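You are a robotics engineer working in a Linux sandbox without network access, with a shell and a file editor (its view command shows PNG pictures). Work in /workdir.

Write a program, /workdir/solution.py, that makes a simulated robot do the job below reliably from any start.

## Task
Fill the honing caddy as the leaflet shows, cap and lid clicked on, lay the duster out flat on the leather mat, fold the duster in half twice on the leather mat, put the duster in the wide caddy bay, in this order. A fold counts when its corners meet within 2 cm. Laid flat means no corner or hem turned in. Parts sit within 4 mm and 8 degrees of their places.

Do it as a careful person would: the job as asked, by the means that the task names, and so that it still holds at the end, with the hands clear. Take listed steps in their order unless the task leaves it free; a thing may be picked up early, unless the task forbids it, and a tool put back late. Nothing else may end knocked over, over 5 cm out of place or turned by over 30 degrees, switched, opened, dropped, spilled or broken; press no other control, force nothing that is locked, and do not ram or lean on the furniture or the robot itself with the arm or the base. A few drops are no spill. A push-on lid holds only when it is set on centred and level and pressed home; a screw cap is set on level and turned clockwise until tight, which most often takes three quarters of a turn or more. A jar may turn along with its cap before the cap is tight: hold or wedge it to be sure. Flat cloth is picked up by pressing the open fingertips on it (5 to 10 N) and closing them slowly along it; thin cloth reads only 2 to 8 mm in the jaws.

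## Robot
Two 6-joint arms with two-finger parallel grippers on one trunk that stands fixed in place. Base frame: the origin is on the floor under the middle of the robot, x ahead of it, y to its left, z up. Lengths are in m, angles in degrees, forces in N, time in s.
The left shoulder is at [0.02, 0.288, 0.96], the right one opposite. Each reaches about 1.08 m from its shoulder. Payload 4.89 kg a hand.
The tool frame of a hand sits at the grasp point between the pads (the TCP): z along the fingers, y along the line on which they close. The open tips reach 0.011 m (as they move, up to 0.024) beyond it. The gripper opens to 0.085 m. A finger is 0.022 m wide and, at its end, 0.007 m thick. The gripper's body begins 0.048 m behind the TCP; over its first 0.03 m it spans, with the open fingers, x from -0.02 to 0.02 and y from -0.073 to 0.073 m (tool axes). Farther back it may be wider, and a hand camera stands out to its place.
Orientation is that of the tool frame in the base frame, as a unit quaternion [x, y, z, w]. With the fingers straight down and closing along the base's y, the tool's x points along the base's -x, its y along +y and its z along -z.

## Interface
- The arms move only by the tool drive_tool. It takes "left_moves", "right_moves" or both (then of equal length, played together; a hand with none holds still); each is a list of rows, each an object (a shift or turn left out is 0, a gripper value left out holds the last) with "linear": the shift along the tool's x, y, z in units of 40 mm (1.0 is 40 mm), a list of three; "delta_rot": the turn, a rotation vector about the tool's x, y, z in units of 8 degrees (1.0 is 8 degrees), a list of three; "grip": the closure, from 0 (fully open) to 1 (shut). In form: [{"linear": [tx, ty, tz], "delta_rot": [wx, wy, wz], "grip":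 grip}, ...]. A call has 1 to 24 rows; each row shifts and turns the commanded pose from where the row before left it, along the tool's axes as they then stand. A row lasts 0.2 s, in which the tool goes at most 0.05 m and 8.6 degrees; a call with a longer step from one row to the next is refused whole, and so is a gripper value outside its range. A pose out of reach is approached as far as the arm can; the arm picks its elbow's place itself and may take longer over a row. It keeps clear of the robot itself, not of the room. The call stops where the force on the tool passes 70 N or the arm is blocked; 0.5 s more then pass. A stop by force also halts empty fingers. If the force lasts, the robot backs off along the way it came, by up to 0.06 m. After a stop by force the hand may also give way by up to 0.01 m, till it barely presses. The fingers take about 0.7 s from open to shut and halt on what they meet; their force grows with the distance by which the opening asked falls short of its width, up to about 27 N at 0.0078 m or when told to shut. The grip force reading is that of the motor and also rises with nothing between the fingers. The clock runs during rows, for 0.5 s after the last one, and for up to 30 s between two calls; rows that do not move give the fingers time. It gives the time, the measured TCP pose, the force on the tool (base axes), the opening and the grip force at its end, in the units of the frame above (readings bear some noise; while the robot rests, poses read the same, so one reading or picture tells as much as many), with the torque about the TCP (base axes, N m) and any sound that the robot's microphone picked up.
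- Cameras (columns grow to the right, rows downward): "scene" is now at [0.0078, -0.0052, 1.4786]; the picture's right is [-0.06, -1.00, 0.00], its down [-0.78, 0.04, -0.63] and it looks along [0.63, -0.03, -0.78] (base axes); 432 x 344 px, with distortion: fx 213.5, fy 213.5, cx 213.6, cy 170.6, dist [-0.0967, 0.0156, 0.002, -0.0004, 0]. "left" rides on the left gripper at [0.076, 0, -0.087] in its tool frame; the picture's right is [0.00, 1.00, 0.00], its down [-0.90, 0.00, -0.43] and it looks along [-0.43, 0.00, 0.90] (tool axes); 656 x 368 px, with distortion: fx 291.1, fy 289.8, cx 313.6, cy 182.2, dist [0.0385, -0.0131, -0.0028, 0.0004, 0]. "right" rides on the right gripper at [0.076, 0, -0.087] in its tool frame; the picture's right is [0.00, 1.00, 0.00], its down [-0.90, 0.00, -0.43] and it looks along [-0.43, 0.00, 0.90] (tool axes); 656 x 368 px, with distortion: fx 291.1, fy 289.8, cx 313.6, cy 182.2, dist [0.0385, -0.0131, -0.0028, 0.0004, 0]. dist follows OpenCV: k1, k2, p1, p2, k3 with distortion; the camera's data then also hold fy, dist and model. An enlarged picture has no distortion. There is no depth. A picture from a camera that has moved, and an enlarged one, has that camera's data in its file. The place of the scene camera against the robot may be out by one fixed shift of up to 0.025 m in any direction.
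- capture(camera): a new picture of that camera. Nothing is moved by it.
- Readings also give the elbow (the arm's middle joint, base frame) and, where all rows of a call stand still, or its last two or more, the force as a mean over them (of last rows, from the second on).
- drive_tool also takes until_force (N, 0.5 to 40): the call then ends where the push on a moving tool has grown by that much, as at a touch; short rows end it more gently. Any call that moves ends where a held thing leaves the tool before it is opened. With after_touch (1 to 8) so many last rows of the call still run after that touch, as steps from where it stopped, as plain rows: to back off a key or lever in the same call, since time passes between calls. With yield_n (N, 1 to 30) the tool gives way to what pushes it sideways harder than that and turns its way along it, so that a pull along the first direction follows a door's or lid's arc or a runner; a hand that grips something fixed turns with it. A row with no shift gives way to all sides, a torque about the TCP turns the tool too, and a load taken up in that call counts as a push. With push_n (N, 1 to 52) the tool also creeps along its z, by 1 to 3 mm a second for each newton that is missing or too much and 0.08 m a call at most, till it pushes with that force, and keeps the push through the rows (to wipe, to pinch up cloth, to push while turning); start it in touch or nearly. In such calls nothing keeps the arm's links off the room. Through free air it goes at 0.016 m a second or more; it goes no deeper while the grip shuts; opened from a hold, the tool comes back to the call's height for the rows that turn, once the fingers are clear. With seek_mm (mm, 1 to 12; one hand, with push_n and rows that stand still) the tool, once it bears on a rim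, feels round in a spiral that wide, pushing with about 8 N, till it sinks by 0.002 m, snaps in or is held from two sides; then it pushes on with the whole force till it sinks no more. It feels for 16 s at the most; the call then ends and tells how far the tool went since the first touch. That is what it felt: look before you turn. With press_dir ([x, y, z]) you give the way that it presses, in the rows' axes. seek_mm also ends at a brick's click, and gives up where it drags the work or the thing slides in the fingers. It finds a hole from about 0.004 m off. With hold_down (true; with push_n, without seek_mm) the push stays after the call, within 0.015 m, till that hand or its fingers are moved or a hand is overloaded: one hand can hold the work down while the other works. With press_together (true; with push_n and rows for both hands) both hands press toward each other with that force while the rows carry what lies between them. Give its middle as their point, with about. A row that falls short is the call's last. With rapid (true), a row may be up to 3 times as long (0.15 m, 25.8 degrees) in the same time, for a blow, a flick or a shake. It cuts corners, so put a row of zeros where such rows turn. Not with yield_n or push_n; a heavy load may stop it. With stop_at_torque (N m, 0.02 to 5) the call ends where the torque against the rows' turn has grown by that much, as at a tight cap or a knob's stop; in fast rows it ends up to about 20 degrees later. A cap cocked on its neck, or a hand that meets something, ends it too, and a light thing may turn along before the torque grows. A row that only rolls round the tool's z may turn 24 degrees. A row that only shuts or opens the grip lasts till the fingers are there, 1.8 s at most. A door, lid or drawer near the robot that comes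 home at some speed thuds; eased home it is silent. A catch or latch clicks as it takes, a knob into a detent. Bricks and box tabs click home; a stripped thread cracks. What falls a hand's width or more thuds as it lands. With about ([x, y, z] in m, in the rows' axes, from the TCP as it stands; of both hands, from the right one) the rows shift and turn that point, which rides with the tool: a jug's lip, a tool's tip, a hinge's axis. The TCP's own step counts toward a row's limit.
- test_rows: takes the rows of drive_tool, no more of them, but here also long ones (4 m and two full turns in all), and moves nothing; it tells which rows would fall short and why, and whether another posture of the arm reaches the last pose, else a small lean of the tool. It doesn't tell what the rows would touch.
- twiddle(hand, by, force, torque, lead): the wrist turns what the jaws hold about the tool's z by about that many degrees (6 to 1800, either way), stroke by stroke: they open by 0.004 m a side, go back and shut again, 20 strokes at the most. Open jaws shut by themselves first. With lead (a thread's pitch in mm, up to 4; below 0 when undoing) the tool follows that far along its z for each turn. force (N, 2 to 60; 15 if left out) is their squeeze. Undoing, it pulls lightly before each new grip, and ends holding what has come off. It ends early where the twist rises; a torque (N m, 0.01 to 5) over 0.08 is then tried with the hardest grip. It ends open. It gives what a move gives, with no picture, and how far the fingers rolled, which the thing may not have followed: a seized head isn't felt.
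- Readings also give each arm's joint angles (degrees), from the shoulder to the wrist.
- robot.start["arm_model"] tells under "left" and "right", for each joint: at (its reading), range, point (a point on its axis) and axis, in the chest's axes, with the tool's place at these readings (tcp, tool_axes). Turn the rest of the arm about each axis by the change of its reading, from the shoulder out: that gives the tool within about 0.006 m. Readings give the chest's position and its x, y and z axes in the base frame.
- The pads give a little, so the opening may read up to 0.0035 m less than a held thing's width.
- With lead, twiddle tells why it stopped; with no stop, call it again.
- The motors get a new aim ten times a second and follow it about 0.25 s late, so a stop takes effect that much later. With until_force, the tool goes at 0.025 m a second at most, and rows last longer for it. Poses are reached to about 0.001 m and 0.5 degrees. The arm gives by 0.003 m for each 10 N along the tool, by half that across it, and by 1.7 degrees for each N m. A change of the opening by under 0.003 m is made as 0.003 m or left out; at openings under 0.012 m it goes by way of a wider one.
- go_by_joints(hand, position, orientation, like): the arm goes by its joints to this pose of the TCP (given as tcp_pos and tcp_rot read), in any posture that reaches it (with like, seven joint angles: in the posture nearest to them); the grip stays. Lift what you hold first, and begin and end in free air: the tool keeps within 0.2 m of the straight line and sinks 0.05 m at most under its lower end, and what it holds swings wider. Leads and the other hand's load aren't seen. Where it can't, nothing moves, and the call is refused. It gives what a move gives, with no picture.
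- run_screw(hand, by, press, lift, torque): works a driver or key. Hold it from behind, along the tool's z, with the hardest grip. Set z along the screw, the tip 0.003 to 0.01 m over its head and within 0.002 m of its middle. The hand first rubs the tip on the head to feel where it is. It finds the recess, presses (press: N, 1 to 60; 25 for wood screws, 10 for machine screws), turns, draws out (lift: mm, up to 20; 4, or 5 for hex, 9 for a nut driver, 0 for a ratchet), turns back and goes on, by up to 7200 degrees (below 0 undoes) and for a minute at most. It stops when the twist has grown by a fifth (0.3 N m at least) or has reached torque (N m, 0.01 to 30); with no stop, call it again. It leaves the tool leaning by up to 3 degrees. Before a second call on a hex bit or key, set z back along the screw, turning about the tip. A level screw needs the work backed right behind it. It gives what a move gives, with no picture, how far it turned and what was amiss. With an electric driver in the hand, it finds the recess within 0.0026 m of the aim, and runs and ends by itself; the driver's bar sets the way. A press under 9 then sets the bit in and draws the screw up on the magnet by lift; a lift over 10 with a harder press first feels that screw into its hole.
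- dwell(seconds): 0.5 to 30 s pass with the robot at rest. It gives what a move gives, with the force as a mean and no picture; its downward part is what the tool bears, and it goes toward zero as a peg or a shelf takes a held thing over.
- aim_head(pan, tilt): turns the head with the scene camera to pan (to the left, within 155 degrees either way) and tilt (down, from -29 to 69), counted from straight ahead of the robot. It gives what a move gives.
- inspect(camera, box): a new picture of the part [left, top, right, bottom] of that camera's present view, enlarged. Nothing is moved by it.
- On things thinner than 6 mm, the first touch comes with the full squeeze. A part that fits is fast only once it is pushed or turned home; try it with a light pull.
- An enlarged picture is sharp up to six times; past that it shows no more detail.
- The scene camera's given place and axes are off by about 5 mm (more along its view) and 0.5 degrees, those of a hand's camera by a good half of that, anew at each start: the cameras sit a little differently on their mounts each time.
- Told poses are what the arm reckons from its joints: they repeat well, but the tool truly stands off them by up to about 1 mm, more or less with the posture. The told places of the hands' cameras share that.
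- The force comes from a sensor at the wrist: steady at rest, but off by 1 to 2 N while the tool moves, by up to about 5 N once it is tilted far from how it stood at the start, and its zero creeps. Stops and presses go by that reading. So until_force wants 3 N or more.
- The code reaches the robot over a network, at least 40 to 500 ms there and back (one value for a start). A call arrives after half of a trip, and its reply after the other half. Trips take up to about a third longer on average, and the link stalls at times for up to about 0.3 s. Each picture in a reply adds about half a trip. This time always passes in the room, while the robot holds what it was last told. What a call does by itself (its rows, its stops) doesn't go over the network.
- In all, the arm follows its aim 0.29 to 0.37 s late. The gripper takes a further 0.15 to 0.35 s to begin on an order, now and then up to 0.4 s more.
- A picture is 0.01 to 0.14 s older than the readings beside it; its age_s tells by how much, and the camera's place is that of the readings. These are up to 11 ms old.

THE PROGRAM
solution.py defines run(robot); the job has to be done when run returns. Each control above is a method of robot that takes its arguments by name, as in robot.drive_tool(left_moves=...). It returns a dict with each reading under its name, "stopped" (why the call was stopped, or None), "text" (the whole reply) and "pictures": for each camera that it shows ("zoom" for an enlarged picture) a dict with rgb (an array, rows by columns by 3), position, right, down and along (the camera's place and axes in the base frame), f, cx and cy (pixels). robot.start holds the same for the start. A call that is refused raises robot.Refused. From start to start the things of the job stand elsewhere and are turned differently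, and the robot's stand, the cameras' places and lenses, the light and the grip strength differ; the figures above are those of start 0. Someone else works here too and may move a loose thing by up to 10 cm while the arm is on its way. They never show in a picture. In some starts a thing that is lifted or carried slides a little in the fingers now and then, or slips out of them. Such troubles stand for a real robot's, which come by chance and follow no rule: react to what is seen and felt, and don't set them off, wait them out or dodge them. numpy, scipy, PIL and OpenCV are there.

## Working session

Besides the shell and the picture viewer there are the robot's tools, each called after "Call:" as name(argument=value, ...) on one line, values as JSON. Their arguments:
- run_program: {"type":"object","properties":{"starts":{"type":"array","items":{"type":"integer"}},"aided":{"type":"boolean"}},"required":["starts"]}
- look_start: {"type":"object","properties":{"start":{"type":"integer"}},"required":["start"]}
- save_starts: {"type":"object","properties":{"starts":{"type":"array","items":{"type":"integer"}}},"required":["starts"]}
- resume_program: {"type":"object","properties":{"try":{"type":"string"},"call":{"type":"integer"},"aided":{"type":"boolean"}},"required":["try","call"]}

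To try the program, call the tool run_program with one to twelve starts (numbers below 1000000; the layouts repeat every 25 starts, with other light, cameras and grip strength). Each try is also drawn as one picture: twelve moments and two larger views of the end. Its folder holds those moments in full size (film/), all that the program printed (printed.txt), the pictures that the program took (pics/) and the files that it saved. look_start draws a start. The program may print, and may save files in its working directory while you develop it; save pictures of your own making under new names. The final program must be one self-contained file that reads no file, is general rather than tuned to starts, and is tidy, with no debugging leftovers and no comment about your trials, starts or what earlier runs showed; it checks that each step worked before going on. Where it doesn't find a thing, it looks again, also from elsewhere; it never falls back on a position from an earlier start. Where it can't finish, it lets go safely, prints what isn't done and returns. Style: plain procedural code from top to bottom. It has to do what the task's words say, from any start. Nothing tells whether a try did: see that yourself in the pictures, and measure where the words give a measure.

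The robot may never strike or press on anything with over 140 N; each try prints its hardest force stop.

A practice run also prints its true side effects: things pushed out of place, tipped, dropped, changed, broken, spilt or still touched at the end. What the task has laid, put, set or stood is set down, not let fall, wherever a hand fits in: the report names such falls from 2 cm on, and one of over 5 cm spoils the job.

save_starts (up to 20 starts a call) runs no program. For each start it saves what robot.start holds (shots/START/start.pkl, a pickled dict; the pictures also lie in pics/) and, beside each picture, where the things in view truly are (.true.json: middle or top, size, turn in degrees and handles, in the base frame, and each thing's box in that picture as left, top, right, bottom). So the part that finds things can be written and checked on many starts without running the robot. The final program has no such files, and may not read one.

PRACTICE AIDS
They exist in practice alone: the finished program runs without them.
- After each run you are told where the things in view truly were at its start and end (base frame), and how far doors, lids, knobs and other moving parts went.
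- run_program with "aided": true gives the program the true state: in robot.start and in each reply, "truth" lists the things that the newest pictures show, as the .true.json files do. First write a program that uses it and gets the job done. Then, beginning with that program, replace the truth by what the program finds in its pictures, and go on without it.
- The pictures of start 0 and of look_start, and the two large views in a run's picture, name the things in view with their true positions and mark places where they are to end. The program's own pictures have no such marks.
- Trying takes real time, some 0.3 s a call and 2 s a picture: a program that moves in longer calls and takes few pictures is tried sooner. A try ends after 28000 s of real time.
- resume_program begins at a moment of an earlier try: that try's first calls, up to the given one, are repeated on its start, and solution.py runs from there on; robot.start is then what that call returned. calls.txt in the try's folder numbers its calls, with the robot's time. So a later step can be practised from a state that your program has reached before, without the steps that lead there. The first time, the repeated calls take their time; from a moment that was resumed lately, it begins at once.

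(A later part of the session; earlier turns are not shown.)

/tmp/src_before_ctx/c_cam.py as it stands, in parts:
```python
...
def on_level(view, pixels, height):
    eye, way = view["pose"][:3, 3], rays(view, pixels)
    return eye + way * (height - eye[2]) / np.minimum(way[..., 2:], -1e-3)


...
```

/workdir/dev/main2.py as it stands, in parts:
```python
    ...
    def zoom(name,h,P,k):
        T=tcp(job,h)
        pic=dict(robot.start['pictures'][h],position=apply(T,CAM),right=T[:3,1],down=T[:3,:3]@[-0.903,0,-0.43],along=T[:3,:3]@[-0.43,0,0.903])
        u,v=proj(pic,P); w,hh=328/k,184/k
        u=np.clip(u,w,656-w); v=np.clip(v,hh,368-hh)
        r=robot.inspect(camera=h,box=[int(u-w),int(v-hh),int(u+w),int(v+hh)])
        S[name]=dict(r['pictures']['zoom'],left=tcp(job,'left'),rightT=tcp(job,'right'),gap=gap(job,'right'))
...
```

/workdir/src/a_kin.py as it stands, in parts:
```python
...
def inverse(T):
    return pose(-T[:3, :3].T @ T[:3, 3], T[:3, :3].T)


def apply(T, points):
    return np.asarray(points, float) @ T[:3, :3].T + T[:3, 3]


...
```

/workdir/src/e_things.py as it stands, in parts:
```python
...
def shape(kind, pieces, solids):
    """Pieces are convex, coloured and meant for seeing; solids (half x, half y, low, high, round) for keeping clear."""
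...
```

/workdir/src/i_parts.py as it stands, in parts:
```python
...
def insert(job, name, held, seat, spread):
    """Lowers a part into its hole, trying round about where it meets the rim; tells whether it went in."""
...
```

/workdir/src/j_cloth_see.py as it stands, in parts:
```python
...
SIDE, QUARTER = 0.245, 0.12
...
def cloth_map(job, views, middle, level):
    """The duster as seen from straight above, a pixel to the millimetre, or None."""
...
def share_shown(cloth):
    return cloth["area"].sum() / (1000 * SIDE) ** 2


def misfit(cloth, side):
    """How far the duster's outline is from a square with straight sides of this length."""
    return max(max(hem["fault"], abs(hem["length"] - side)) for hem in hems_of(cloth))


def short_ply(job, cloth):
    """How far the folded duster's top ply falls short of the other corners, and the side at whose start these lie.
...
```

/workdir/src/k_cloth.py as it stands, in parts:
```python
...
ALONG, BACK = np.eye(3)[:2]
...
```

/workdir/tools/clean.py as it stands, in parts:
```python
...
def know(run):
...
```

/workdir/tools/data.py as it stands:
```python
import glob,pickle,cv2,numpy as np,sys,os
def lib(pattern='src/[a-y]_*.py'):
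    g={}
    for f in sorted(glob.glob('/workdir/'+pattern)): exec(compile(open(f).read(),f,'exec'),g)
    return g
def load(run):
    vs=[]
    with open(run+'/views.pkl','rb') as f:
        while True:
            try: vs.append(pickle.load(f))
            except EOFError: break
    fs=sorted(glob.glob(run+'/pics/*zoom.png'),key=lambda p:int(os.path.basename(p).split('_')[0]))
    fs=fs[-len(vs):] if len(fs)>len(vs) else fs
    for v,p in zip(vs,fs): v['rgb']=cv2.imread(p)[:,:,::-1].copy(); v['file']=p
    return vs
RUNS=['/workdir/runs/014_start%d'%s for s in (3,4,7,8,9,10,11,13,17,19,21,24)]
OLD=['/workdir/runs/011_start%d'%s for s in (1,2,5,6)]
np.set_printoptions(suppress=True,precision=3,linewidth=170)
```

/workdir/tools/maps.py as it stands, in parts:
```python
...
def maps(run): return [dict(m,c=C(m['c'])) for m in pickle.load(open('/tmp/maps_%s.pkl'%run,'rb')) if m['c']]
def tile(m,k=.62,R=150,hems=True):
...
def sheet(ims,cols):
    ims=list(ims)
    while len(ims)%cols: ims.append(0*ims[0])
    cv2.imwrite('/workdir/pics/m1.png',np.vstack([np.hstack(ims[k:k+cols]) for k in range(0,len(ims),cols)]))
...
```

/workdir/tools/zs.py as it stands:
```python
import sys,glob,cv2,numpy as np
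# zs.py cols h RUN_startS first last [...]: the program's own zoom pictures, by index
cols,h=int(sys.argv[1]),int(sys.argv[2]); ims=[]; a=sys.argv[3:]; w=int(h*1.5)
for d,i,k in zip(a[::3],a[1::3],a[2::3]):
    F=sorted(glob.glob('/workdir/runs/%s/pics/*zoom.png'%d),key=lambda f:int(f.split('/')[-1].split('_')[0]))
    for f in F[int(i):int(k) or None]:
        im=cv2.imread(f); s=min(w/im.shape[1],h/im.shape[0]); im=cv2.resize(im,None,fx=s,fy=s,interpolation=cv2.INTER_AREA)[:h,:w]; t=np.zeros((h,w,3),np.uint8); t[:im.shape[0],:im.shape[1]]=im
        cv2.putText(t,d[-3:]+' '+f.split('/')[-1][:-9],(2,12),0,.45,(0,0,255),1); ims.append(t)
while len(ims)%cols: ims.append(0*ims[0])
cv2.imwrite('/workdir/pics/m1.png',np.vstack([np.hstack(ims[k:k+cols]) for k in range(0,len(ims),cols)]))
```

```bash
cd /workdir && cat tools/cmaps.py tools/maps.py tools/corner.py; cat src/b_move.py
```

```text
# cmaps.py RUN: cloth maps of a clean run -> /tmp/cmaps_RUN.pkl
import sys,pickle,os
exec(open('/workdir/tools/clean.py').read())
out=[]
for d in sorted(glob.glob('/workdir/runs/%s_*'%sys.argv[1])):
    run=os.path.basename(d)
    try: job,V=know(run)
    except Exception as e: print(run,e); continue
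    B=job['bench']; k=8; V=[dict(v,q=apply(inverse(B),v['pose'][:3,3]),at=apply(inverse(B),on_level(v,np.array(v['rgb'].shape[1::-1])/2,B[2,3]))) for v in V]
    while k<len(V)-1:
        a,b=V[k],V[k+1]
        if b['n']-a['n']<=3 and min(a['q'][2],b['q'][2])>.27 and norm(a['at']-b['at'])<.09 and b['q'][0]-a['q'][0]>.02:
            mid=(a['at']+b['at'])/2; c=cloth_map(job,[a,b],mid,.003)
            if c:
                s=share_shown(c); level=.013 if c['rim'].mean(0)[0]>.18 else .008 if s<.3 else .005 if s<.55 else .003
                if level>.003: c=cloth_map(job,[a,b],mid,level)
                c['shade']=c['shade'].astype(np.float32); c['creases']=c['creases'].astype(np.float32)
                out.append(dict(start=int(run.split('start')[1]),n=b['n'],act='',own=np.zeros((0,3)),c=c,ok=False,job={'bench':B,'things':job['things'],'open side':BACK}))
            k+=1
        k+=1
pickle.dump(out,open('/tmp/maps_%s.pkl'%sys.argv[1],'wb'))
import sys; sys.path.insert(0,'/workdir/tools')
from data import *
import re,glob
globals().update(lib())
# maps.py RUN : caches the cloth maps of a run in /tmp/maps_RUN.pkl ; import for show()
def build(run):
    out=[]
    for d in sorted(glob.glob('/workdir/runs/%s_*'%run)):
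        vs=[v for v in load(d) if 'see_cloth' in v['by']]; L=[l for l in open(d+'/log.txt') if l[0]=='#']; act=''
        for l in L:
            n=int(l.split()[0][1:])
            if 'PLAN' in l: act='L'+(l.split("'")[1] if "'" in l else 'N')
            elif 'DRAW' in l and 'None' not in l: act='D'+l.split()[-1]
            elif re.search('> (fold|stow|shake_out)',l): act=l.split()[-1]
            elif 'left the tool' in l: act+='!'
            elif 'STAGE' in l: out[-1]['ok']=True
            elif 'SEEN area' in l:
                pair=[v for v in vs if v['n']<=n][-2:]; v=pair[-1]; job=v['job']; t=v['truth'].get('duster'); own=apply(inverse(job['bench']),t['own_corners']) if t else np.zeros((4,3))
                mid=(job['cloth near'].min(0)+job['cloth near'].max(0))/2
                c=cloth_map(job,pair,mid,{'fold_o':.005,'fold_a':.008}.get(act[:6],.013 if act[:4]=='stow' else .003))
                if c: c['shade']=c['shade'].astype(np.float32)
                out.append(dict(start=int(d.split('start')[1]),n=n,act=act,own=own,t=t,c=c,ok=False,job=job))
    pickle.dump(out,open('/tmp/maps_%s.pkl'%run,'wb'))
def creases(c): return np.mean([ndimage.gaussian_gradient_magnitude(s,1.3) for s in c['shade']],0)*ndimage.binary_erosion(c['area'],iterations=5)
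class C(dict):
    def __missing__(s,k): s[k]=creases(s); return s[k]
def maps(run): return [dict(m,c=C(m['c'])) for m in pickle.load(open('/tmp/maps_%s.pkl'%run,'rb')) if m['c']]
def tile(m,k=.62,R=150,hems=True):
    c=m['c']; mid=(c['rim'].min(0)+c['rim'].max(0))/2; x,y=((mid-c['origin'])[:2]*1000).astype(int)+200
    sh=c['shade'].mean(0); sh=sh-np.median(sh[c['area']]); im=np.pad(np.clip(140+250*sh,20,255)*c['area'],200)[y-R:y+R,x-R:x+R][::-1]
    im=cv2.cvtColor(cv2.resize(im.astype(np.uint8),None,fx=k,fy=k,interpolation=cv2.INTER_AREA),cv2.COLOR_GRAY2BGR)
    P=lambda p:(int(((p[0]-mid[0])*1000+R)*k),int((R-(p[1]-mid[1])*1000)*k))
    cv2.rectangle(im,P((-.153,-.153)),P((.153,.153)),(0,90,160),1)
    for h in hems_of(c) if hems else ():
        x,y=P(h['ends'].mean(0)-h['outward']*.03); cv2.putText(im,'%d/%d'%(1000*h['length'],1000*h['fault']),(x-20,y+4),0,.34,(0,255,255),1)
    for j,p in enumerate(m['own']): cv2.circle(im,P(p),3,[(0,0,255),(255,0,0),(0,255,0),(255,255,255)][j],1)
    cv2.putText(im,'%d #%d %s %.2f%s'%(m['start'],m['n'],m['act'],share_shown(c),' OK'*m['ok']),(2,9),0,.34,(255,255,255),1); m['P']=P
    return im
def sheet(ims,cols):
    ims=list(ims)
    while len(ims)%cols: ims.append(0*ims[0])
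    cv2.imwrite('/workdir/pics/m1.png',np.vstack([np.hstack(ims[k:k+cols]) for k in range(0,len(ims),cols)]))
if __name__=='__main__': build(sys.argv[1])
import sys,re; sys.path.insert(0,'/workdir/tools')
from data import *
globals().update(lib())
# corner.py RUN after(fold_again|stow) R px cols [starts]: top views round the packet with true corners
run,act,R,px,cols=sys.argv[1],sys.argv[2],float(sys.argv[3]),int(sys.argv[4]),int(sys.argv[5]); ims=[]
for d in sorted(glob.glob('/workdir/runs/%s_start*'%run)):
    if sys.argv[6:] and d.split('start')[1] not in sys.argv[6:]: continue
    L=open(d+'/log.txt').read().split('\n'); V=None
    for i,l in enumerate(L):
        if '< '+act in l:
            n=next((int(x.split()[0][1:]) for x in L[i:] if 'CLOTH seen' in x),None)
            if n is None: continue
            V=V or load(d); v=[v for v in V if v['n']<=n][-2]; B=v['job']['bench']
            c=apply(inverse(B),v['truth']['duster']['own_corners']); m=apply(inverse(B),v['truth']['duster']['centre']); mid=flat(m+(c.mean(0)-m)*np.clip((.085-R)/.06,0,1),c[:,2].mean())
            g=np.linspace(-R,R,px); grid=mid+flat(np.dstack(np.meshgrid(g,-g)))
            im=sample(v['rgb'].astype(np.float32),project(v,apply(B,grid))); im=np.ascontiguousarray(np.clip((im/np.percentile(im[...,0],92))**1.6*225,0,255).astype(np.uint8)[:,:,::-1])
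            P=lambda p:tuple((((p-mid)[:2]*[1,-1]/R/2+.5)*px).astype(int))
            for j,p in enumerate(c): cv2.circle(im,P(p),2,[(0,0,255),(255,0,0),(0,160,0),(0,0,0)][j],-1)
            cv2.putText(im,'%s #%d %d'%(d.split('start')[1],n,1000*spatial.distance.pdist(c).max()),(2,12),0,.45,(255,255,255),1); ims.append(im)
while len(ims)%cols: ims.append(0*ims[0])
cv2.imwrite('/workdir/pics/m1.png',np.vstack([np.hstack(ims[k:k+cols]) for k in range(0,len(ims),cols)]))


# ---------------------------------------------------------------- moving

def note(job, reply):
    job["now"] = reply
    job["heard"].append(reply["text"].lower())
    return reply


def tcp(job, hand):
    now = job["now"]
    return pose(now[hand + "_tcp_pos"], Rotation.from_quat(now[hand + "_tcp_rot"]).as_matrix())


def gap(job, hand):
    return job["now"][hand + "_finger_gap"]


def force(job, hand):
    return np.array(job["now"][hand + "_contact_force"])


def closure(opening):
    return float(np.clip(1 - opening / 0.085, 0, 1))


def row_between(A, B):
    return {"linear": (A[:3, :3].T @ (B[:3, 3] - A[:3, 3]) / 0.04).tolist(),
            "delta_rot": (turn_between(A, B) / 8).tolist()}


def drive(job, paths, step=0.04, spin=8.0, openings=None, rest=0, **options):
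    """Takes each hand through its list of poses in straight lines; tells why it stopped early."""
    last = {hand: tcp(job, hand) for hand in paths}
    rows = {hand: [] for hand in paths}
    for goals in zip(*paths.values()):
        goals = dict(zip(paths, goals))
        count = int(max(1, *(np.ceil(max(norm(T[:3, 3] - last[hand][:3, 3]) / step,
                                         norm(turn_between(last[hand], T)) / spin))
                             for hand, T in goals.items())))
        for hand, T in goals.items():
            stops = [blend(last[hand], T, k / count) for k in range(count + 1)]
            rows[hand] += [row_between(A, B) for A, B in zip(stops, stops[1:])]
        last = goals
    for hand in paths:
        rows[hand] += [{"linear": [0, 0, 0]} for _ in range(rest)]
        if openings and hand in openings:
            rows[hand][0]["grip"] = closure(openings[hand])
    for first in range(0, len(rows[hand]), 24):
        moves = {hand + "_moves": rows[hand][first:first + 24] for hand in paths}
        reply = note(job, job["robot"].drive_tool(**moves, **options))
        if reply["stopped"]:
            return reply["stopped"]
    return None


def rise(job, hands, by, **options):
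    return drive(job, {hand: [shifted(tcp(job, hand), by * UP)] for hand in hands}, **options)


def grip(job, hand, opening):
    note(job, job["robot"].drive_tool(**{hand + "_moves": [{"grip": closure(opening)}, {"linear": [0, 0, 0]}]}))
    return gap(job, hand)


def joints_of(job, hand):
    return np.delete(np.array(job["now"][hand + "_joint angles"], float), 2)


def other(hand):
    return "left" if hand == "right" else "right"


def arm_balls(hand, joints, opening):
    T, links = place_arm(hand, joints)
    return np.vstack([links, moved_balls(T, gripper_balls(round(opening, 3)))])


def sweep(stops):
    """Joint angles in small steps through a list of postures."""
    legs = [np.linspace(a, b, 2 + int(np.max(np.abs(b - a) / [2.5, 2.5, 5, 6, 6, 8])))[1:] for a, b in zip(stops, stops[1:])]
    return np.vstack(legs)


def find_route(job, hand, goal, opening, solids, load=None):
    """Tool poses that lead to the goal clear of the room, the things and the other arm, or None."""
    here, there = joints_of(job, hand), solve_arm(hand, goal, spare=0)
    if there is None:
        return None
    mate = arm_balls(other(hand), joints_of(job, other(hand)), gap(job, other(hand)))
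    mate = mate[mate[:, 3] > 0.005]

    def room(joints):
        balls = arm_balls(hand, joints, opening)
        if load is not None:
            balls = np.vstack([balls, moved_balls(place_arm(hand, joints)[0], load)])
        return min(distance_to(solids, balls), distance_between(balls[::2], mate) - 0.01)

    lifts = np.multiply.outer(sorted(itertools.product((0, 3, 7, 13, 21), repeat=2), key=sum), [0, -1.3, 0.6, -0.7, 0, 0])
    swerves = np.random.default_rng(0).normal(0, (8, 8, 10, 15, 10, 25), (80, 2, 6)) * np.linspace(0.2, 1.5, 80)[:, None, None]
    ends = min(room(here), room(there))
    best, best_path = min(0.002, ends - 0.002), None
    for first, last in lifts if load is not None else [*lifts, *swerves + np.outer((0.2, -0.2), there - here)]:
        path = sweep([here, here + first, there + last, there])
        if np.any(path < JOINT_LOW - 3) or np.any(path > JOINT_HIGH + 3):
            continue
        least = np.inf
        for joints in path[np.argsort(np.arange(len(path)) % 4, kind="stable")]:
            least = min(least, room(joints))
            if least <= best:
                break
        if least > best:
            best, best_path = least, path
        if best > min(0.02, ends - 0.002) and best_path is not None:
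            break
    if best_path is None:
        return None
    return [place_arm(hand, joints)[0] for joints in best_path[:-1]] + [goal]


def thinned(start, path, step, spin):
    """The path redrawn as poses that lie one full row apart."""
    path = [start] + path
    lengths = [max(norm(B[:3, 3] - A[:3, 3]) / step, norm(turn_between(A, B)) / spin, 1e-6) for A, B in zip(path, path[1:])]
    marks = np.concatenate([[0], np.cumsum(lengths)])
    places = np.interp(np.linspace(0, marks[-1], int(marks[-1]) + 2)[1:-1], marks, np.arange(len(path)))
    return [blend(path[int(k)], path[int(k) + 1], k % 1) for k in places] + [path[-1]]


def travel(job, hand, goal, opening=None, load=None, ignore=(), rest=1):
    """Takes a hand through free air to the goal; tells whether it got there."""
    width = gap(job, hand) if opening is None else opening
    path = find_route(job, hand, goal, width, obstacles(job, ignore), load)
    if path is None:
        return False
    pace = 1.0 if load is not None else 1.8
    path = thinned(tcp(job, hand), path, 0.046 * pace, 8.0 * pace)
    drive(job, {hand: path}, step=0.049 * pace, spin=8.5 * pace, rest=rest, rapid=pace > 1,
          openings=None if opening is None else {hand: opening})
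    return norm(tcp(job, hand)[:3, 3] - goal[:3, 3]) < 0.008 and norm(turn_between(tcp(job, hand), goal)) < 4
```

```bash
cd /workdir && export OMP_NUM_THREADS=1; nproc; time python tools/cmaps.py 068 && python - <<'EOF'
import sys; sys.path.insert(0,'tools')
from maps import *
M=maps('068')
import collections
print(collections.Counter(m['start'] for m in M))
sheet([tile(m,k=.5) for m in M if m['start'] in (401,404)],8)
EOF
```

```text
1
known True next picture 23 missing []
known True next picture 23 missing []
known True next picture 23 missing []
known True next picture 23 missing []
known True next picture 24 missing []
known True next picture 23 missing []
known True next picture 24 missing []
known True next picture 23 missing []
known True next picture 23 missing []
known True next picture 24 missing []
known True next picture 24 missing []
known True next picture 24 missing []
Counter()
real	1m14.747s
user	1m13.348s
sys	0m0.873s
Traceback (most recent call last):
  File "<stdin>", line 6, in <module>
  File "/workdir/tools/maps.py", line 42, in sheet
    cv2.imwrite('/workdir/pics/m1.png',np.vstack([np.hstack(ims[k:k+cols]) for k in range(0,len(ims),cols)]))
                                       ~~~~~~~~~^^^^^^^^^^^^^^^^^^^^^^^^^^^^^^^^^^^^^^^^^^^^^^^^^^^^^^^^^^^^
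ValueError: need at least one array to concatenate
```

View /workdir/pics/m1.png

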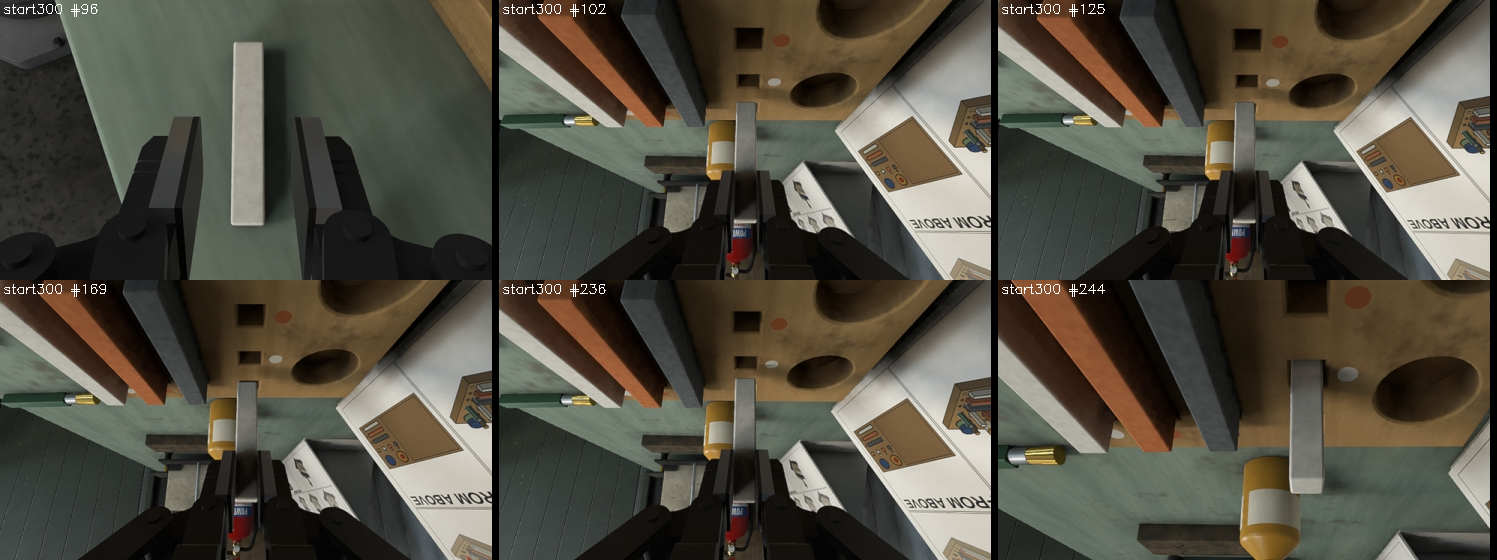

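```bash
cd /workdir && cat tools/clean.py; ls -la /tmp/maps_06*.pkl; python tools/zs.py 5 200 068_start404 -20 0
```

```text
# views of a clean run, rebuilt from its pictures
import glob,json,cv2
exec(''.join(open(f).read() for f in sorted(glob.glob('/workdir/src/*.py'))))
np.set_printoptions(suppress=True,precision=3,linewidth=200)
def load_views(run):
    F=sorted(glob.glob('/workdir/runs/%s/pics/*zoom.png'%run),key=lambda f:int(f.split('/')[-1].split('_')[0])); V=[]; paint={}
    for f in F:
        p=json.load(open(f[:-3]+'json')); rgb=cv2.imread(f)[...,::-1].copy(); told=told_camera_pose(p)
        cam='scene' if told[2,3]>1.4 and told[0,3]<0.15 else 'right'
        paint.setdefault(cam,None)
        if paint[cam] is None: paint[cam]=bench_paint(rgb)
        V.append(dict(n=int(f.split('/')[-1].split('_')[0]),camera=cam,rgb=rgb.astype(np.float32),paint=paint[cam],f=p['f'],centre=np.array([p['cx'],p['cy']]),told=told,pose=told,hands={'right':(told@inverse(CAMERA_MOUNT),0.085)}))
    return V
def know(run):
    global look,drive,survey,go_and_look
    V=load_views(run); it=iter(V)
    class R: start={'head pan, tilt':(0,50)}
    job=new_job(R)
    def nxt(*a,**k):
        v=next(it); return dict(v,pose=v['told']@job['mount error'][v['camera']])
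    look=go_and_look=nxt; drive=lambda *a,**k:None; survey=lambda *a,**k:[nxt() for _ in range(4)]
    ok=get_to_know(job)
    print('known',ok,'next picture',next(it)['n'],'missing',[n for n in SEATS if n not in job['things']])
    return job,[dict(v,pose=v['told']@job['mount error'][v['camera']]) for v in V]
-rw-r--r-- 1 agent agent 400347725 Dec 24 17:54 /tmp/maps_063.pkl
-rw-r--r-- 1 agent agent 428506401 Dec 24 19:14 /tmp/maps_064.pkl
-rw-r--r-- 1 agent agent         5 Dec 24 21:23 /tmp/maps_065.pkl
-rw-r--r-- 1 agent agent         5 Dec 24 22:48 /tmp/maps_068.pkl
```

View /workdir/pics/m1.png

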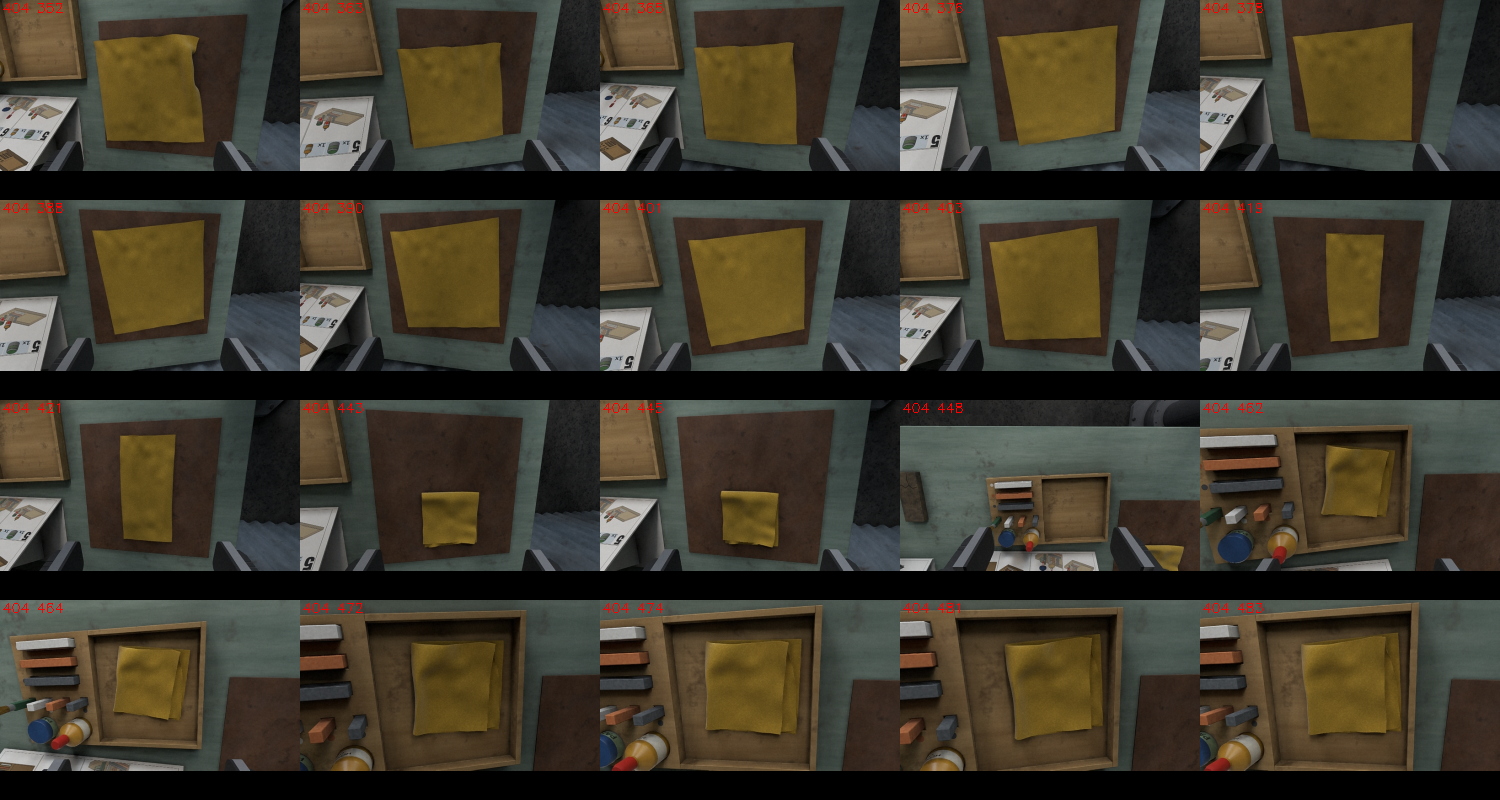

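```bash
cd /workdir && python - <<'EOF'
import glob,cv2,numpy as np
F=sorted(glob.glob('runs/068_start401/pics/*zoom.png'),key=lambda f:int(f.split('/')[-1].split('_')[0]))
print(len(F))
F=F[-52::2]; ims=[]; h=150; w=250
for f in F:
    im=cv2.imread(f); s=min(w/im.shape[1],h/im.shape[0]); im=cv2.resize(im,None,fx=s,fy=s,interpolation=cv2.INTER_AREA)[:h,:w]; t=np.zeros((h,w,3),np.uint8); t[:im.shape[0],:im.shape[1]]=im
    cv2.putText(t,f.split('/')[-1][:-9],(2,12),0,.45,(0,0,255),1); ims.append(t)
cols=6
while len(ims)%cols: ims.append(0*ims[0])
cv2.imwrite('pics/m1.png',np.vstack([np.hstack(ims[k:k+cols]) for k in range(0,len(ims),cols)]))
EOF
awk '$1>195{printf "%s:%s%s ", $1,$2,($4=="inspect"?"I\n":"")}' runs/068_start401/calls.txt | cut -c1-400 | awk 'NF>2' | head -30
```

```text
86
196:333.0 197:333.9 198:336.5 199:338.5 200:338.6I
 203:343.7 204:346.6 205:348.2 206:349.8 207:352.4 208:352.5I
 209:353.9 210:354.9 211:355.8 212:359.9 213:362.7 214:363.6 215:366.1 216:368.0 217:368.2I
 230:390.7 231:393.7 232:395.5 233:396.9 234:398.9 235:401.3 236:402.9 237:404.4 238:406.0 239:413.1 240:414.7 241:419.7 242:421.5 243:427.0 244:428.2 245:429.1 246:430.7 247:432.4 248:433.8 249:435.2 250:436.4 251:441.9 252:443.7 253:447.6 254:449.6 255:449.8I
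 258:455.5 259:458.1 260:459.9 261:461.8 262:463.7 263:465.3 264:466.9 265:468.4 266:469.9 267:480.5 268:482.7 269:485.6 270:487.1 271:492.7 272:493.9 273:494.8 274:496.4 275:497.7 276:499.2 277:500.6 278:502.5 279:508.1 280:509.8 281:512.8 282:515.0 283:515.1I
 286:519.2 287:521.2 288:523.1 289:524.7 290:526.2 291:533.8 292:536.0 293:541.6 294:544.1 295:545.9 296:548.0 297:550.4 298:550.5I
 301:556.0 302:558.2 303:560.0 304:561.5 305:562.8 306:565.5 307:567.1 308:568.6 309:570.2 310:571.8 311:595.5 312:597.1 313:600.0 314:605.6 315:608.3 316:610.1 317:612.4 318:615.2 319:617.2 320:617.4I
 323:621.6 324:623.3 325:624.7 326:626.3 327:627.8 328:629.4 329:630.9 330:632.5 331:636.2 332:637.8 333:643.3 334:646.1 335:647.6 336:649.6 337:652.0 338:652.1I
 341:657.1 342:659.3 343:661.1 344:662.3 345:664.1 346:665.6 347:667.2 348:668.7 349:670.3 350:671.8 351:677.2 352:678.7 353:682.3 354:683.5 355:689.1 356:690.7 357:691.6 358:693.0 359:694.3 360:695.7 361:697.5 362:699.0 363:704.6 364:706.3 365:709.8 366:711.8 367:711.9I
 370:717.1 371:720.5 372:722.2 373:724.1 374:726.0 375:727.6 376:729.1 377:738.3 378:740.5 379:743.2 380:744.6 381:750.2 382:751.3 383:752.3 384:753.9 385:755.4 386:756.8 387:758.1 388:759.5 389:765.1 390:766.8 391:769.8 392:772.0 393:772.1I
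 396:777.2 397:780.4 398:782.2 399:784.1 400:786.0 401:788.2 402:790.4 403:791.9 404:793.5 405:803.8 406:806.0 407:809.3 408:810.8 409:816.3 410:817.7 411:818.6 412:820.4 413:821.7 414:823.1 415:824.2 416:826.0 417:831.6 418:833.4 419:837.2 420:839.1 421:839.3I
 424:843.2 425:846.4 426:849.0 427:850.9 428:852.8 429:856.8 430:858.4 431:860.6 432:862.8 433:862.9I
 436:866.8 437:869.0 438:870.7 439:872.6 440:874.5 441:877.4 442:879.0 443:881.2 444:883.4 445:883.6I
 448:887.7 449:890.6 450:892.4 451:894.3 452:896.2 453:899.2 454:900.8 455:903.9 456:906.0 457:906.1I
 460:910.5 461:912.7 462:914.6 463:916.5 464:918.4 465:920.7 466:922.1 467:924.3 468:926.3 469:926.4I
 472:930.6 473:932.8 474:934.6 475:936.5 476:938.4 477:941.2 478:942.6 479:944.8 480:947.1 481:947.3I
 484:951.7 485:954.1 486:955.8 487:957.8 488:959.7 489:962.5 490:963.8 491:966.2 492:968.2 493:968.4I
 496:972.1 497:975.6 498:977.4 499:979.2 500:981.1 501:982.7 502:984.2 503:985.8 504:994.3 505:996.0 506:1001.5 507:1004.5 508:1006.1 509:1008.4 510:1011.4 511:1013.6 512:1013.8I
 515:1018.4 516:1021.4 517:1023.2 518:1025.0 519:1027.0 520:1029.8 521:1030.8 522:1032.5 523:1035.3 524:1038.4 525:1041.1 526:1043.2 527:1048.8 528:1050.6 529:1052.5 530:1055.3 531:1057.0 532:1059.2 533:1061.4 534:1064.0 535:1064.1I
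 538:1067.2 539:1069.6 540:1069.7I
 541:1072.4 542:1074.1 543:1076.1 544:1078.0 545:1080.0 546:1080.9 547:1086.9 548:1092.4 549:1095.8 550:1097.4 551:1099.3 552:1101.1 553:1101.2I
```

View /workdir/pics/m1.png

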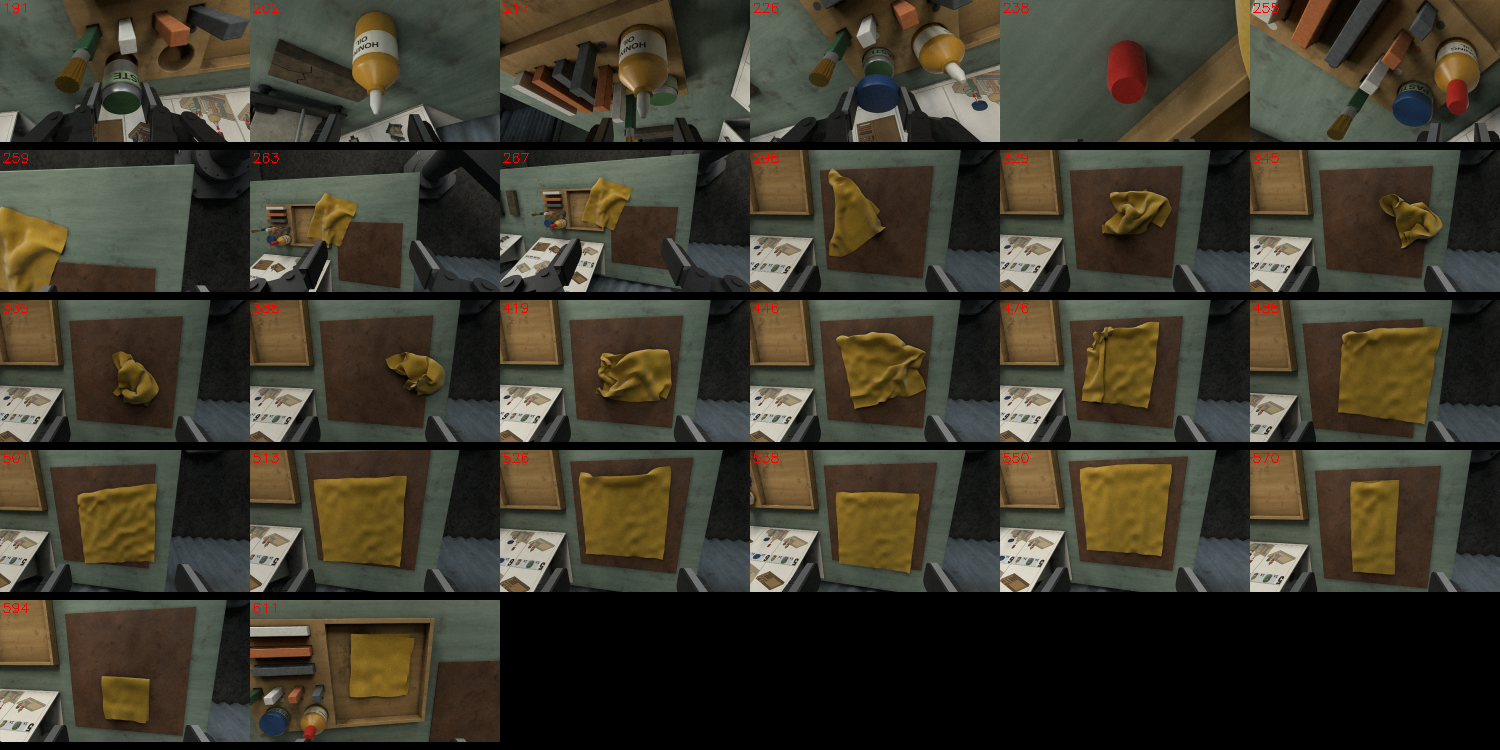

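```bash
cd /workdir; for d in runs/064_*; do awk -v d=$d '/> stow/{s=1} s&&/(stroke|even_up|CLOTH seen)/{print d, substr($0,1,190)}' $d/log.txt; done | cut -c10- | head -40; for d in runs/065_* runs/068_*; do echo -n "$d: "; tail -32 $d/calls.txt | awk '{printf "%s", ($4=="inspect"?"I":".")}'; echo; done; grep -n "^SEATS" -A8 src/e_things.py; ls pics | head -30
```

```text
start202 #401 CLOTH seen [[506,-43,13],[504,-42,13],[515,-28,9],[506,-27,9]] sides [ 3 18  9 17] 0.26 top 32.0 real 2238
start205 #488 CLOTH seen [[248,-59,10],[249,-65,12],[255,-63,9],[249,-62,9]] sides [6 7 6 3] 0.27 top 21.0 real 2341
start209 #413 CLOTH seen [[226,-77,11],[231,-75,11],[254,-73,9],[236,-71,10]] sides [ 5 24 18 12] 0.27 top 25.0 real 1735
start210 #463 CLOTH seen [[240,-34,10],[236,-37,10],[244,-31,8],[239,-32,8]] sides [ 5 10  5  2] 0.26 top 22.0 real 2093
start212 #367 CLOTH seen [[222,-65,10],[221,-72,14],[226,-65,9],[224,-66,9]] sides [ 8 10  2  2] 0.26 top 22.0 real 1756
start215 #417 CLOTH seen [[225,-53,10],[229,-51,11],[234,-45,9],[227,-46,9]] sides [4 8 6 8] 0.26 top 19.0 real 2047
start218 #433 CLOTH seen [[233,-58,12],[234,-60,9],[232,-58,10],[232,-58,11]] sides [4 2 1 2] 0.26 top 20.0 real 2004
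start222 #374 CLOTH seen [[230,-75,10],[224,-79,16],[227,-82,14],[230,-75,8]] sides [ 9  4 10  1] 0.26 top 20.0 real 1541
start223 #408 CLOTH seen [[237,-73,10],[228,-73,11],[233,-72,11],[242,-74,9]] sides [ 8  4 10  5] 0.26 top 24.0 real 1819
start227 #392 CLOTH seen [[509,-34,10],[508,-33,19],[520,-40,9],[518,-35,9]] sides [ 9 17  5  9] 0.26 top 20.0 real 1686
runs/065_start300: ..........I.I..I............I.I.
runs/065_start301: ..........I.I..I............I.I.
runs/065_start303: ..........I.I..I............I.I.
runs/065_start304: .I.I..I.I.I.I..I.I.I.I..I.I.I.I.
runs/065_start306: ..........I.I..I............I.I.
runs/065_start307: ..........I.I..I............I.I.
runs/065_start308: ..........I.I..I............I.I.
runs/065_start311: ..........I.I..I............I.I.
runs/065_start313: .I.I..I.I.I.I..I.I.I.I..I.I.I.I.
runs/065_start314: .I.I......I.I..I............I.I.
runs/065_start316: ..........I.I..I............I.I.
runs/065_start321: .I.I..I............I.I......I.I.
runs/068_start400: ..........I.I..I............I.I.
runs/068_start401: ..........I.I..I............I.I.
runs/068_start402: ..........I.I......I.I......I.I.
runs/068_start403: ..........I.I..I............I.I.
runs/068_start404: ..........I.I......I.I......I.I.
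runs/068_start405: ..........I.I..I............I.I.
runs/068_start406: ..........I.I..I............I.I.
runs/068_start407: ..........I.I..I............I.I.
runs/068_start408: ..........I.I..I............I.I.
runs/068_start409: ..........I.I..I............I.I.
runs/068_start410: .I.I......I.I..I............I.I.
runs/068_start411: ..........I.I..I............I.I.
48:SEATS = {
49-    "coarse bench stone": ("caddy", (97.4, -24.1, 8)),
50-    "medium bench stone": ("caddy", (97.4, -55.1, 8)),
51-    "fine bench stone": ("caddy", (97.4, -86.1, 8)),
52-    "fine slip stone": ("caddy", (116.5, 16.9, 8)),
53-    "medium slip stone": ("caddy", (79.5, 16.9, 8)),
54-    "coarse slip stone": ("caddy", (42.5, 16.9, 8)),
55-    "brush": ("caddy", (153.5, 16.9, 8)),
56-    "pot": ("caddy", (130.3, 70.8, 8)),
a.png
m1.png
m2.png
t0.png
t1.png
t2.png
t3.png
t4.png
t5.png
t6.png
t7.png
t8.png
```

```bash
cd /workdir && sed -n 44,62p src/e_things.py; python - <<'EOF'
import glob,cv2,numpy as np
ims=[]; h=290; w=500
for d,sel in (('065_start321',(-7,-4,-2)),('068_start402',(-6,-4,-2)),('068_start404',(-6,-4,-2))):
  F=sorted(glob.glob('runs/%s/pics/*zoom.png'%d),key=lambda f:int(f.split('/')[-1].split('_')[0]))
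  for k in sel:
    f=F[k]
    im=cv2.imread(f); s=min(w/im.shape[1],h/im.shape[0]); im=cv2.resize(im,None,fx=s,fy=s,interpolation=cv2.INTER_AREA)[:h,:w]; im=np.clip(im*(230/np.percentile(im,99)),0,255).astype(np.uint8); t=np.zeros((h,w,3),np.uint8); t[:im.shape[0],:im.shape[1]]=im
    cv2.putText(t,d[-3:]+' '+f.split('/')[-1][:-9],(2,12),0,.45,(0,0,255),1); ims.append(t)
cols=3
cv2.imwrite('pics/m1.png',np.vstack([np.hstack(ims[k:k+cols]) for k in range(0,len(ims),cols)]))
EOF
```

```text
    "lid": shape("lid", [(lathe((23.5, 0), (23.5, 11), (22, 13)), "blue")], [(23.5, 23.5, 0, 13, True)]),
}

# Where each part belongs, in the leaflet's order: what takes it, and the place of its foot there.
SEATS = {
    "coarse bench stone": ("caddy", (97.4, -24.1, 8)),
    "medium bench stone": ("caddy", (97.4, -55.1, 8)),
    "fine bench stone": ("caddy", (97.4, -86.1, 8)),
    "fine slip stone": ("caddy", (116.5, 16.9, 8)),
    "medium slip stone": ("caddy", (79.5, 16.9, 8)),
    "coarse slip stone": ("caddy", (42.5, 16.9, 8)),
    "brush": ("caddy", (153.5, 16.9, 8)),
    "pot": ("caddy", (130.3, 70.8, 8)),
    "bottle": ("caddy", (56.8, 70.8, 8)),
    "lid": ("pot", (0, 0, 40.5)),
    "cap": ("bottle", (0, 0, 79.5)),
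}
DOTS = np.array([(42.5, 34, 30), (79.5, 34, 30), (116.5, 34, 30),
                 (161.4, -24.1, 30), (161.4, -55.1, 30), (161.4, -86.1, 30)]) / 1000
```

View /workdir/pics/m1.png

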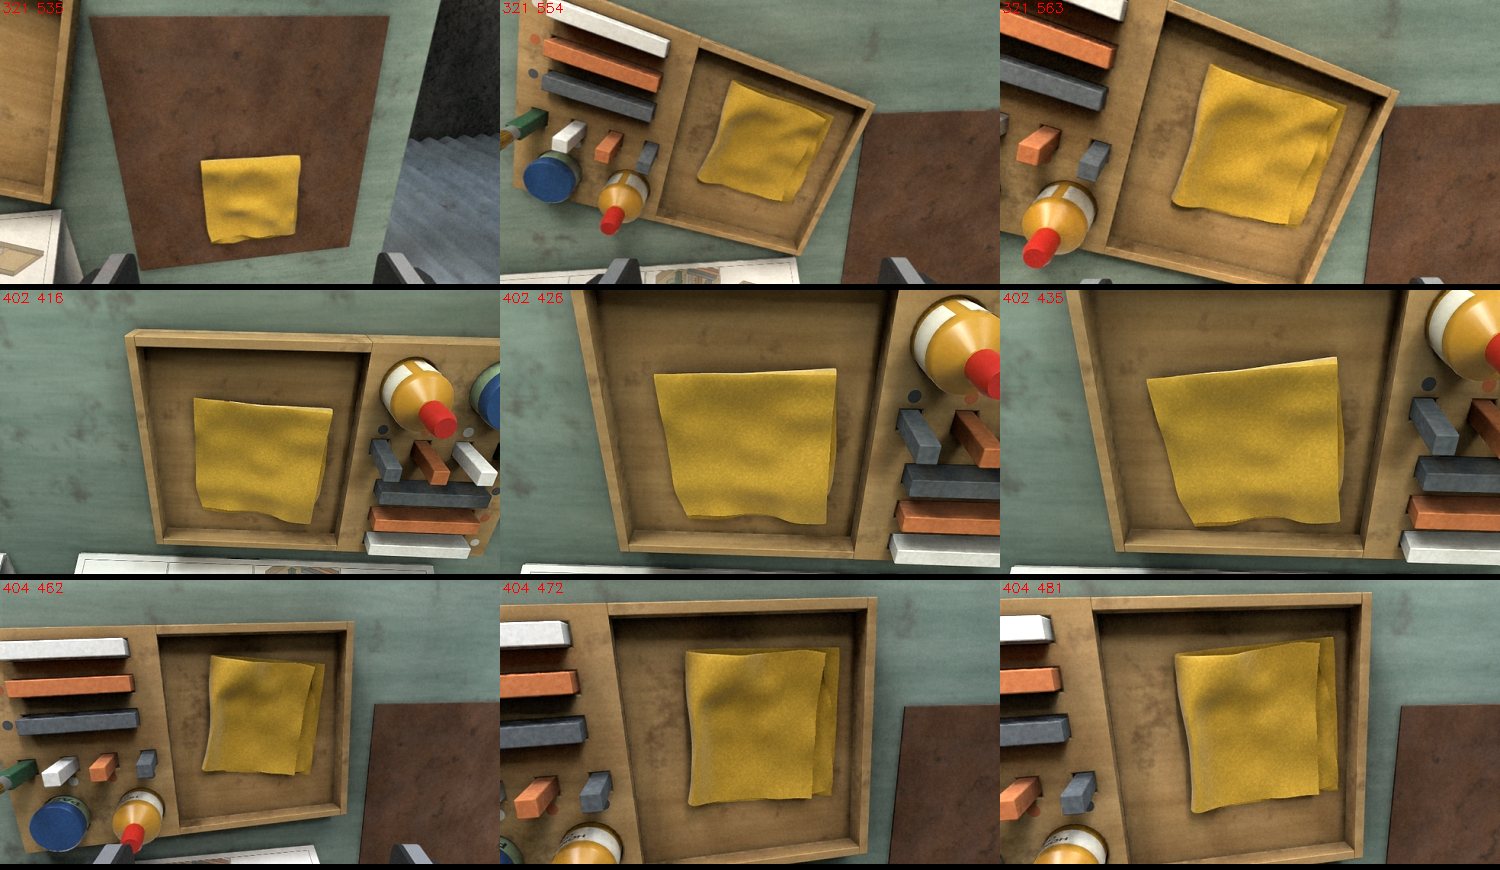

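```bash
cd /workdir && export OMP_NUM_THREADS=1; cat > tools/endmaps.py <<'EOF'
# endmaps.py RUN...: in-bay maps of clean runs
import sys,pickle,os,io,contextlib
exec(open('/workdir/tools/clean.py').read())
for R in sys.argv[1:]:
  out=[]
  for d in sorted(glob.glob('/workdir/runs/%s_*'%R)):
    run=os.path.basename(d)
    if 'Done.' not in open(d+'/printed.txt').read(): continue
    with contextlib.redirect_stdout(io.StringIO()): job,V=know(run)
    B=job['bench']; k=len(V)-2; flipped=int(run[-3:])%25==2; line=run
    while k>len(V)-14:
        a,b=V[k],V[k+1]; at=[apply(inverse(B),on_level(v,np.array(v['rgb'].shape[1::-1])/2,B[2,3])) for v in (a,b)]
        if b['n']-a['n']>2: k-=1; continue
        mid=(at[0]+at[1])/2; c=cloth_map(job,[a,b],mid,.013)
        if c is None or share_shown(c)>.4: break
        bay=c['rim'].mean(0)[0]>.18
        if not bay: c=cloth_map(job,[a,b],mid,.008)
        job['open side']=BACK if flipped or not bay else -ALONG
        line+=' | %s#%d short %.1f misfit %.1f'%('bay' if bay else 'mat',b['n'],1000*short_ply(job,c)[0],1000*misfit(c,QUARTER))
        c['shade']=c['shade'].astype(np.float32)
        out.append(dict(start=int(run[-3:]),n=b['n'],act='bay' if bay else 'mat',own=np.zeros((0,3)),c=c,ok=False,job={'bench':B,'open side':job['open side']}))
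        k-=2
    print(line,flush=True)
  pickle.dump(out,open('/tmp/maps_%s.pkl'%R,'wb'))
EOF
python tools/endmaps.py 065 068; python - <<'EOF'
import sys; sys.path.insert(0,'tools')
from maps import *
for r in ('063','064'):
  for m in maps(r):
    if m['act']=='stow':
        job=dict(m['job']); job['open side']=BACK if m['start']%25==2 else -ALONG
        print(r,m['start'],'true %.0f short %.1f misfit %.1f'%(1000*spatial.distance.pdist(m['own']).max(),1000*short_ply(job,m['c'])[0],1000*misfit(m['c'],QUARTER)))
EOF
```

```text
065_start300 | bay#500 short 5.9 misfit 6.9 | mat#481 short 5.2 misfit 5.8
065_start301 | bay#422 short 4.1 misfit 5.3 | mat#403 short 5.0 misfit 6.2
065_start303 | bay#430 short 4.2 misfit 11.0 | mat#411 short 11.3 misfit 11.0
065_start306 | bay#538 short 9.6 misfit 16.9 | mat#519 short 1.9 misfit 11.0
065_start307 | bay#400 short 5.0 misfit 9.6 | mat#381 short 6.6 misfit 7.7
065_start308 | bay#415 short 0.3 misfit 5.8 | mat#396 short 12.3 misfit 7.3
065_start311 | bay#492 short 1.0 misfit 8.8 | mat#473 short 7.5 misfit 9.1
065_start314 | bay#416 short 6.5 misfit 7.0 | mat#397 short 9.1 misfit 12.8 | mat#387 short 17.6 misfit 7.6
065_start316 | bay#373 short 3.4 misfit 17.1 | mat#354 short 1.9 misfit 6.0
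065_start321 | bay#565 short 16.1 misfit 5.8 | bay#556 short 16.1 misfit 9.0 | mat#537 short 5.2 misfit 8.7
068_start400 | bay#478 short 1.0 misfit 6.2 | mat#459 short 6.8 misfit 5.7
068_start401 | bay#613 short 9.9 misfit 9.5 | mat#594 short 2.7 misfit 6.8
068_start402 | bay#437 short 16.1 misfit 11.0 | bay#428 short 17.7 misfit 10.8 | bay#418 short 18.5 misfit 9.0 | mat#397 short 10.6 misfit 9.5
068_start403 | bay#441 short 6.6 misfit 8.3 | mat#422 short 4.9 misfit 7.0
068_start404 | bay#483 short 17.1 misfit 6.6 | bay#474 short 20.0 misfit 7.3 | bay#464 short 21.0 misfit 8.7 | mat#445 short 9.9 misfit 7.9
068_start405 | bay#456 short 8.9 misfit 10.4
068_start406 | bay#489 short 9.8 misfit 7.0 | mat#454 short 8.7 misfit 7.7
068_start407 | bay#424 short 6.0 misfit 6.3 | mat#405 short 7.8 misfit 6.2
068_start408 | bay#464 short 4.9 misfit 7.6 | mat#445 short 1.1 misfit 8.4
068_start409 | bay#472 short 1.9 misfit 5.2 | mat#453 short 10.3 misfit 10.1
068_start410 | bay#547 short 1.1 misfit 7.7 | mat#528 short 9.2 misfit 14.6 | mat#519 short 15.4 misfit 18.4
068_start411 | bay#361 short 1.9 misfit 9.5 | mat#342 short 12.7 misfit 8.3
063 172 true 24 short 26.8 misfit 10.7
063 178 true 6 short 0.3 misfit 13.2
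063 180 true 21 short 2.7 misfit 20.6
063 184 true 7 short 2.7 misfit 5.1
063 187 true 12 short 4.1 misfit 4.5
064 202 true 19 short 6.2 misfit 9.9
064 205 true 9 short 1.1 misfit 6.9
064 209 true 29 short 9.6 misfit 13.6
064 215 true 12 short 7.7 misfit 6.1
064 218 true 4 short 4.2 misfit 11.0
064 222 true 10 short 6.9 misfit 6.6
064 223 true 14 short 5.0 misfit 8.7
064 227 true 17 short 11.8 misfit 12.2
```

```bash
cd /workdir && ls runs | head -8; ls runs/001*/pics | head -20
```

```text
002_start1
004_start0
005_start0
006_start0
007_start0
008_start0
009_start0
010_start0ls: cannot access 'runs/001*/pics': No such file or directory
```

```bash
cd /workdir && ls runs/002_start1/pics | grep png | head -20; python tools/zs.py 3 330 002_start1 0 6
```

```text
000_left.png
000_right.png
000_scene.pngTraceback (most recent call last):
  File "/workdir/tools/zs.py", line 10, in <module>
    cv2.imwrite('/workdir/pics/m1.png',np.vstack([np.hstack(ims[k:k+cols]) for k in range(0,len(ims),cols)]))
                                       ~~~~~~~~~^^^^^^^^^^^^^^^^^^^^^^^^^^^^^^^^^^^^^^^^^^^^^^^^^^^^^^^^^^^^
    return _nx.concatenate(arrs, 0, dtype=dtype, casting=casting)
           ~~~~~~~~~~~~~~~^^^^^^^^^^^^^^^^^^^^^^^^^^^^^^^^^^^^^^^
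ValueError: need at least one array to concatenate
```

View /workdir/pics/m1.png

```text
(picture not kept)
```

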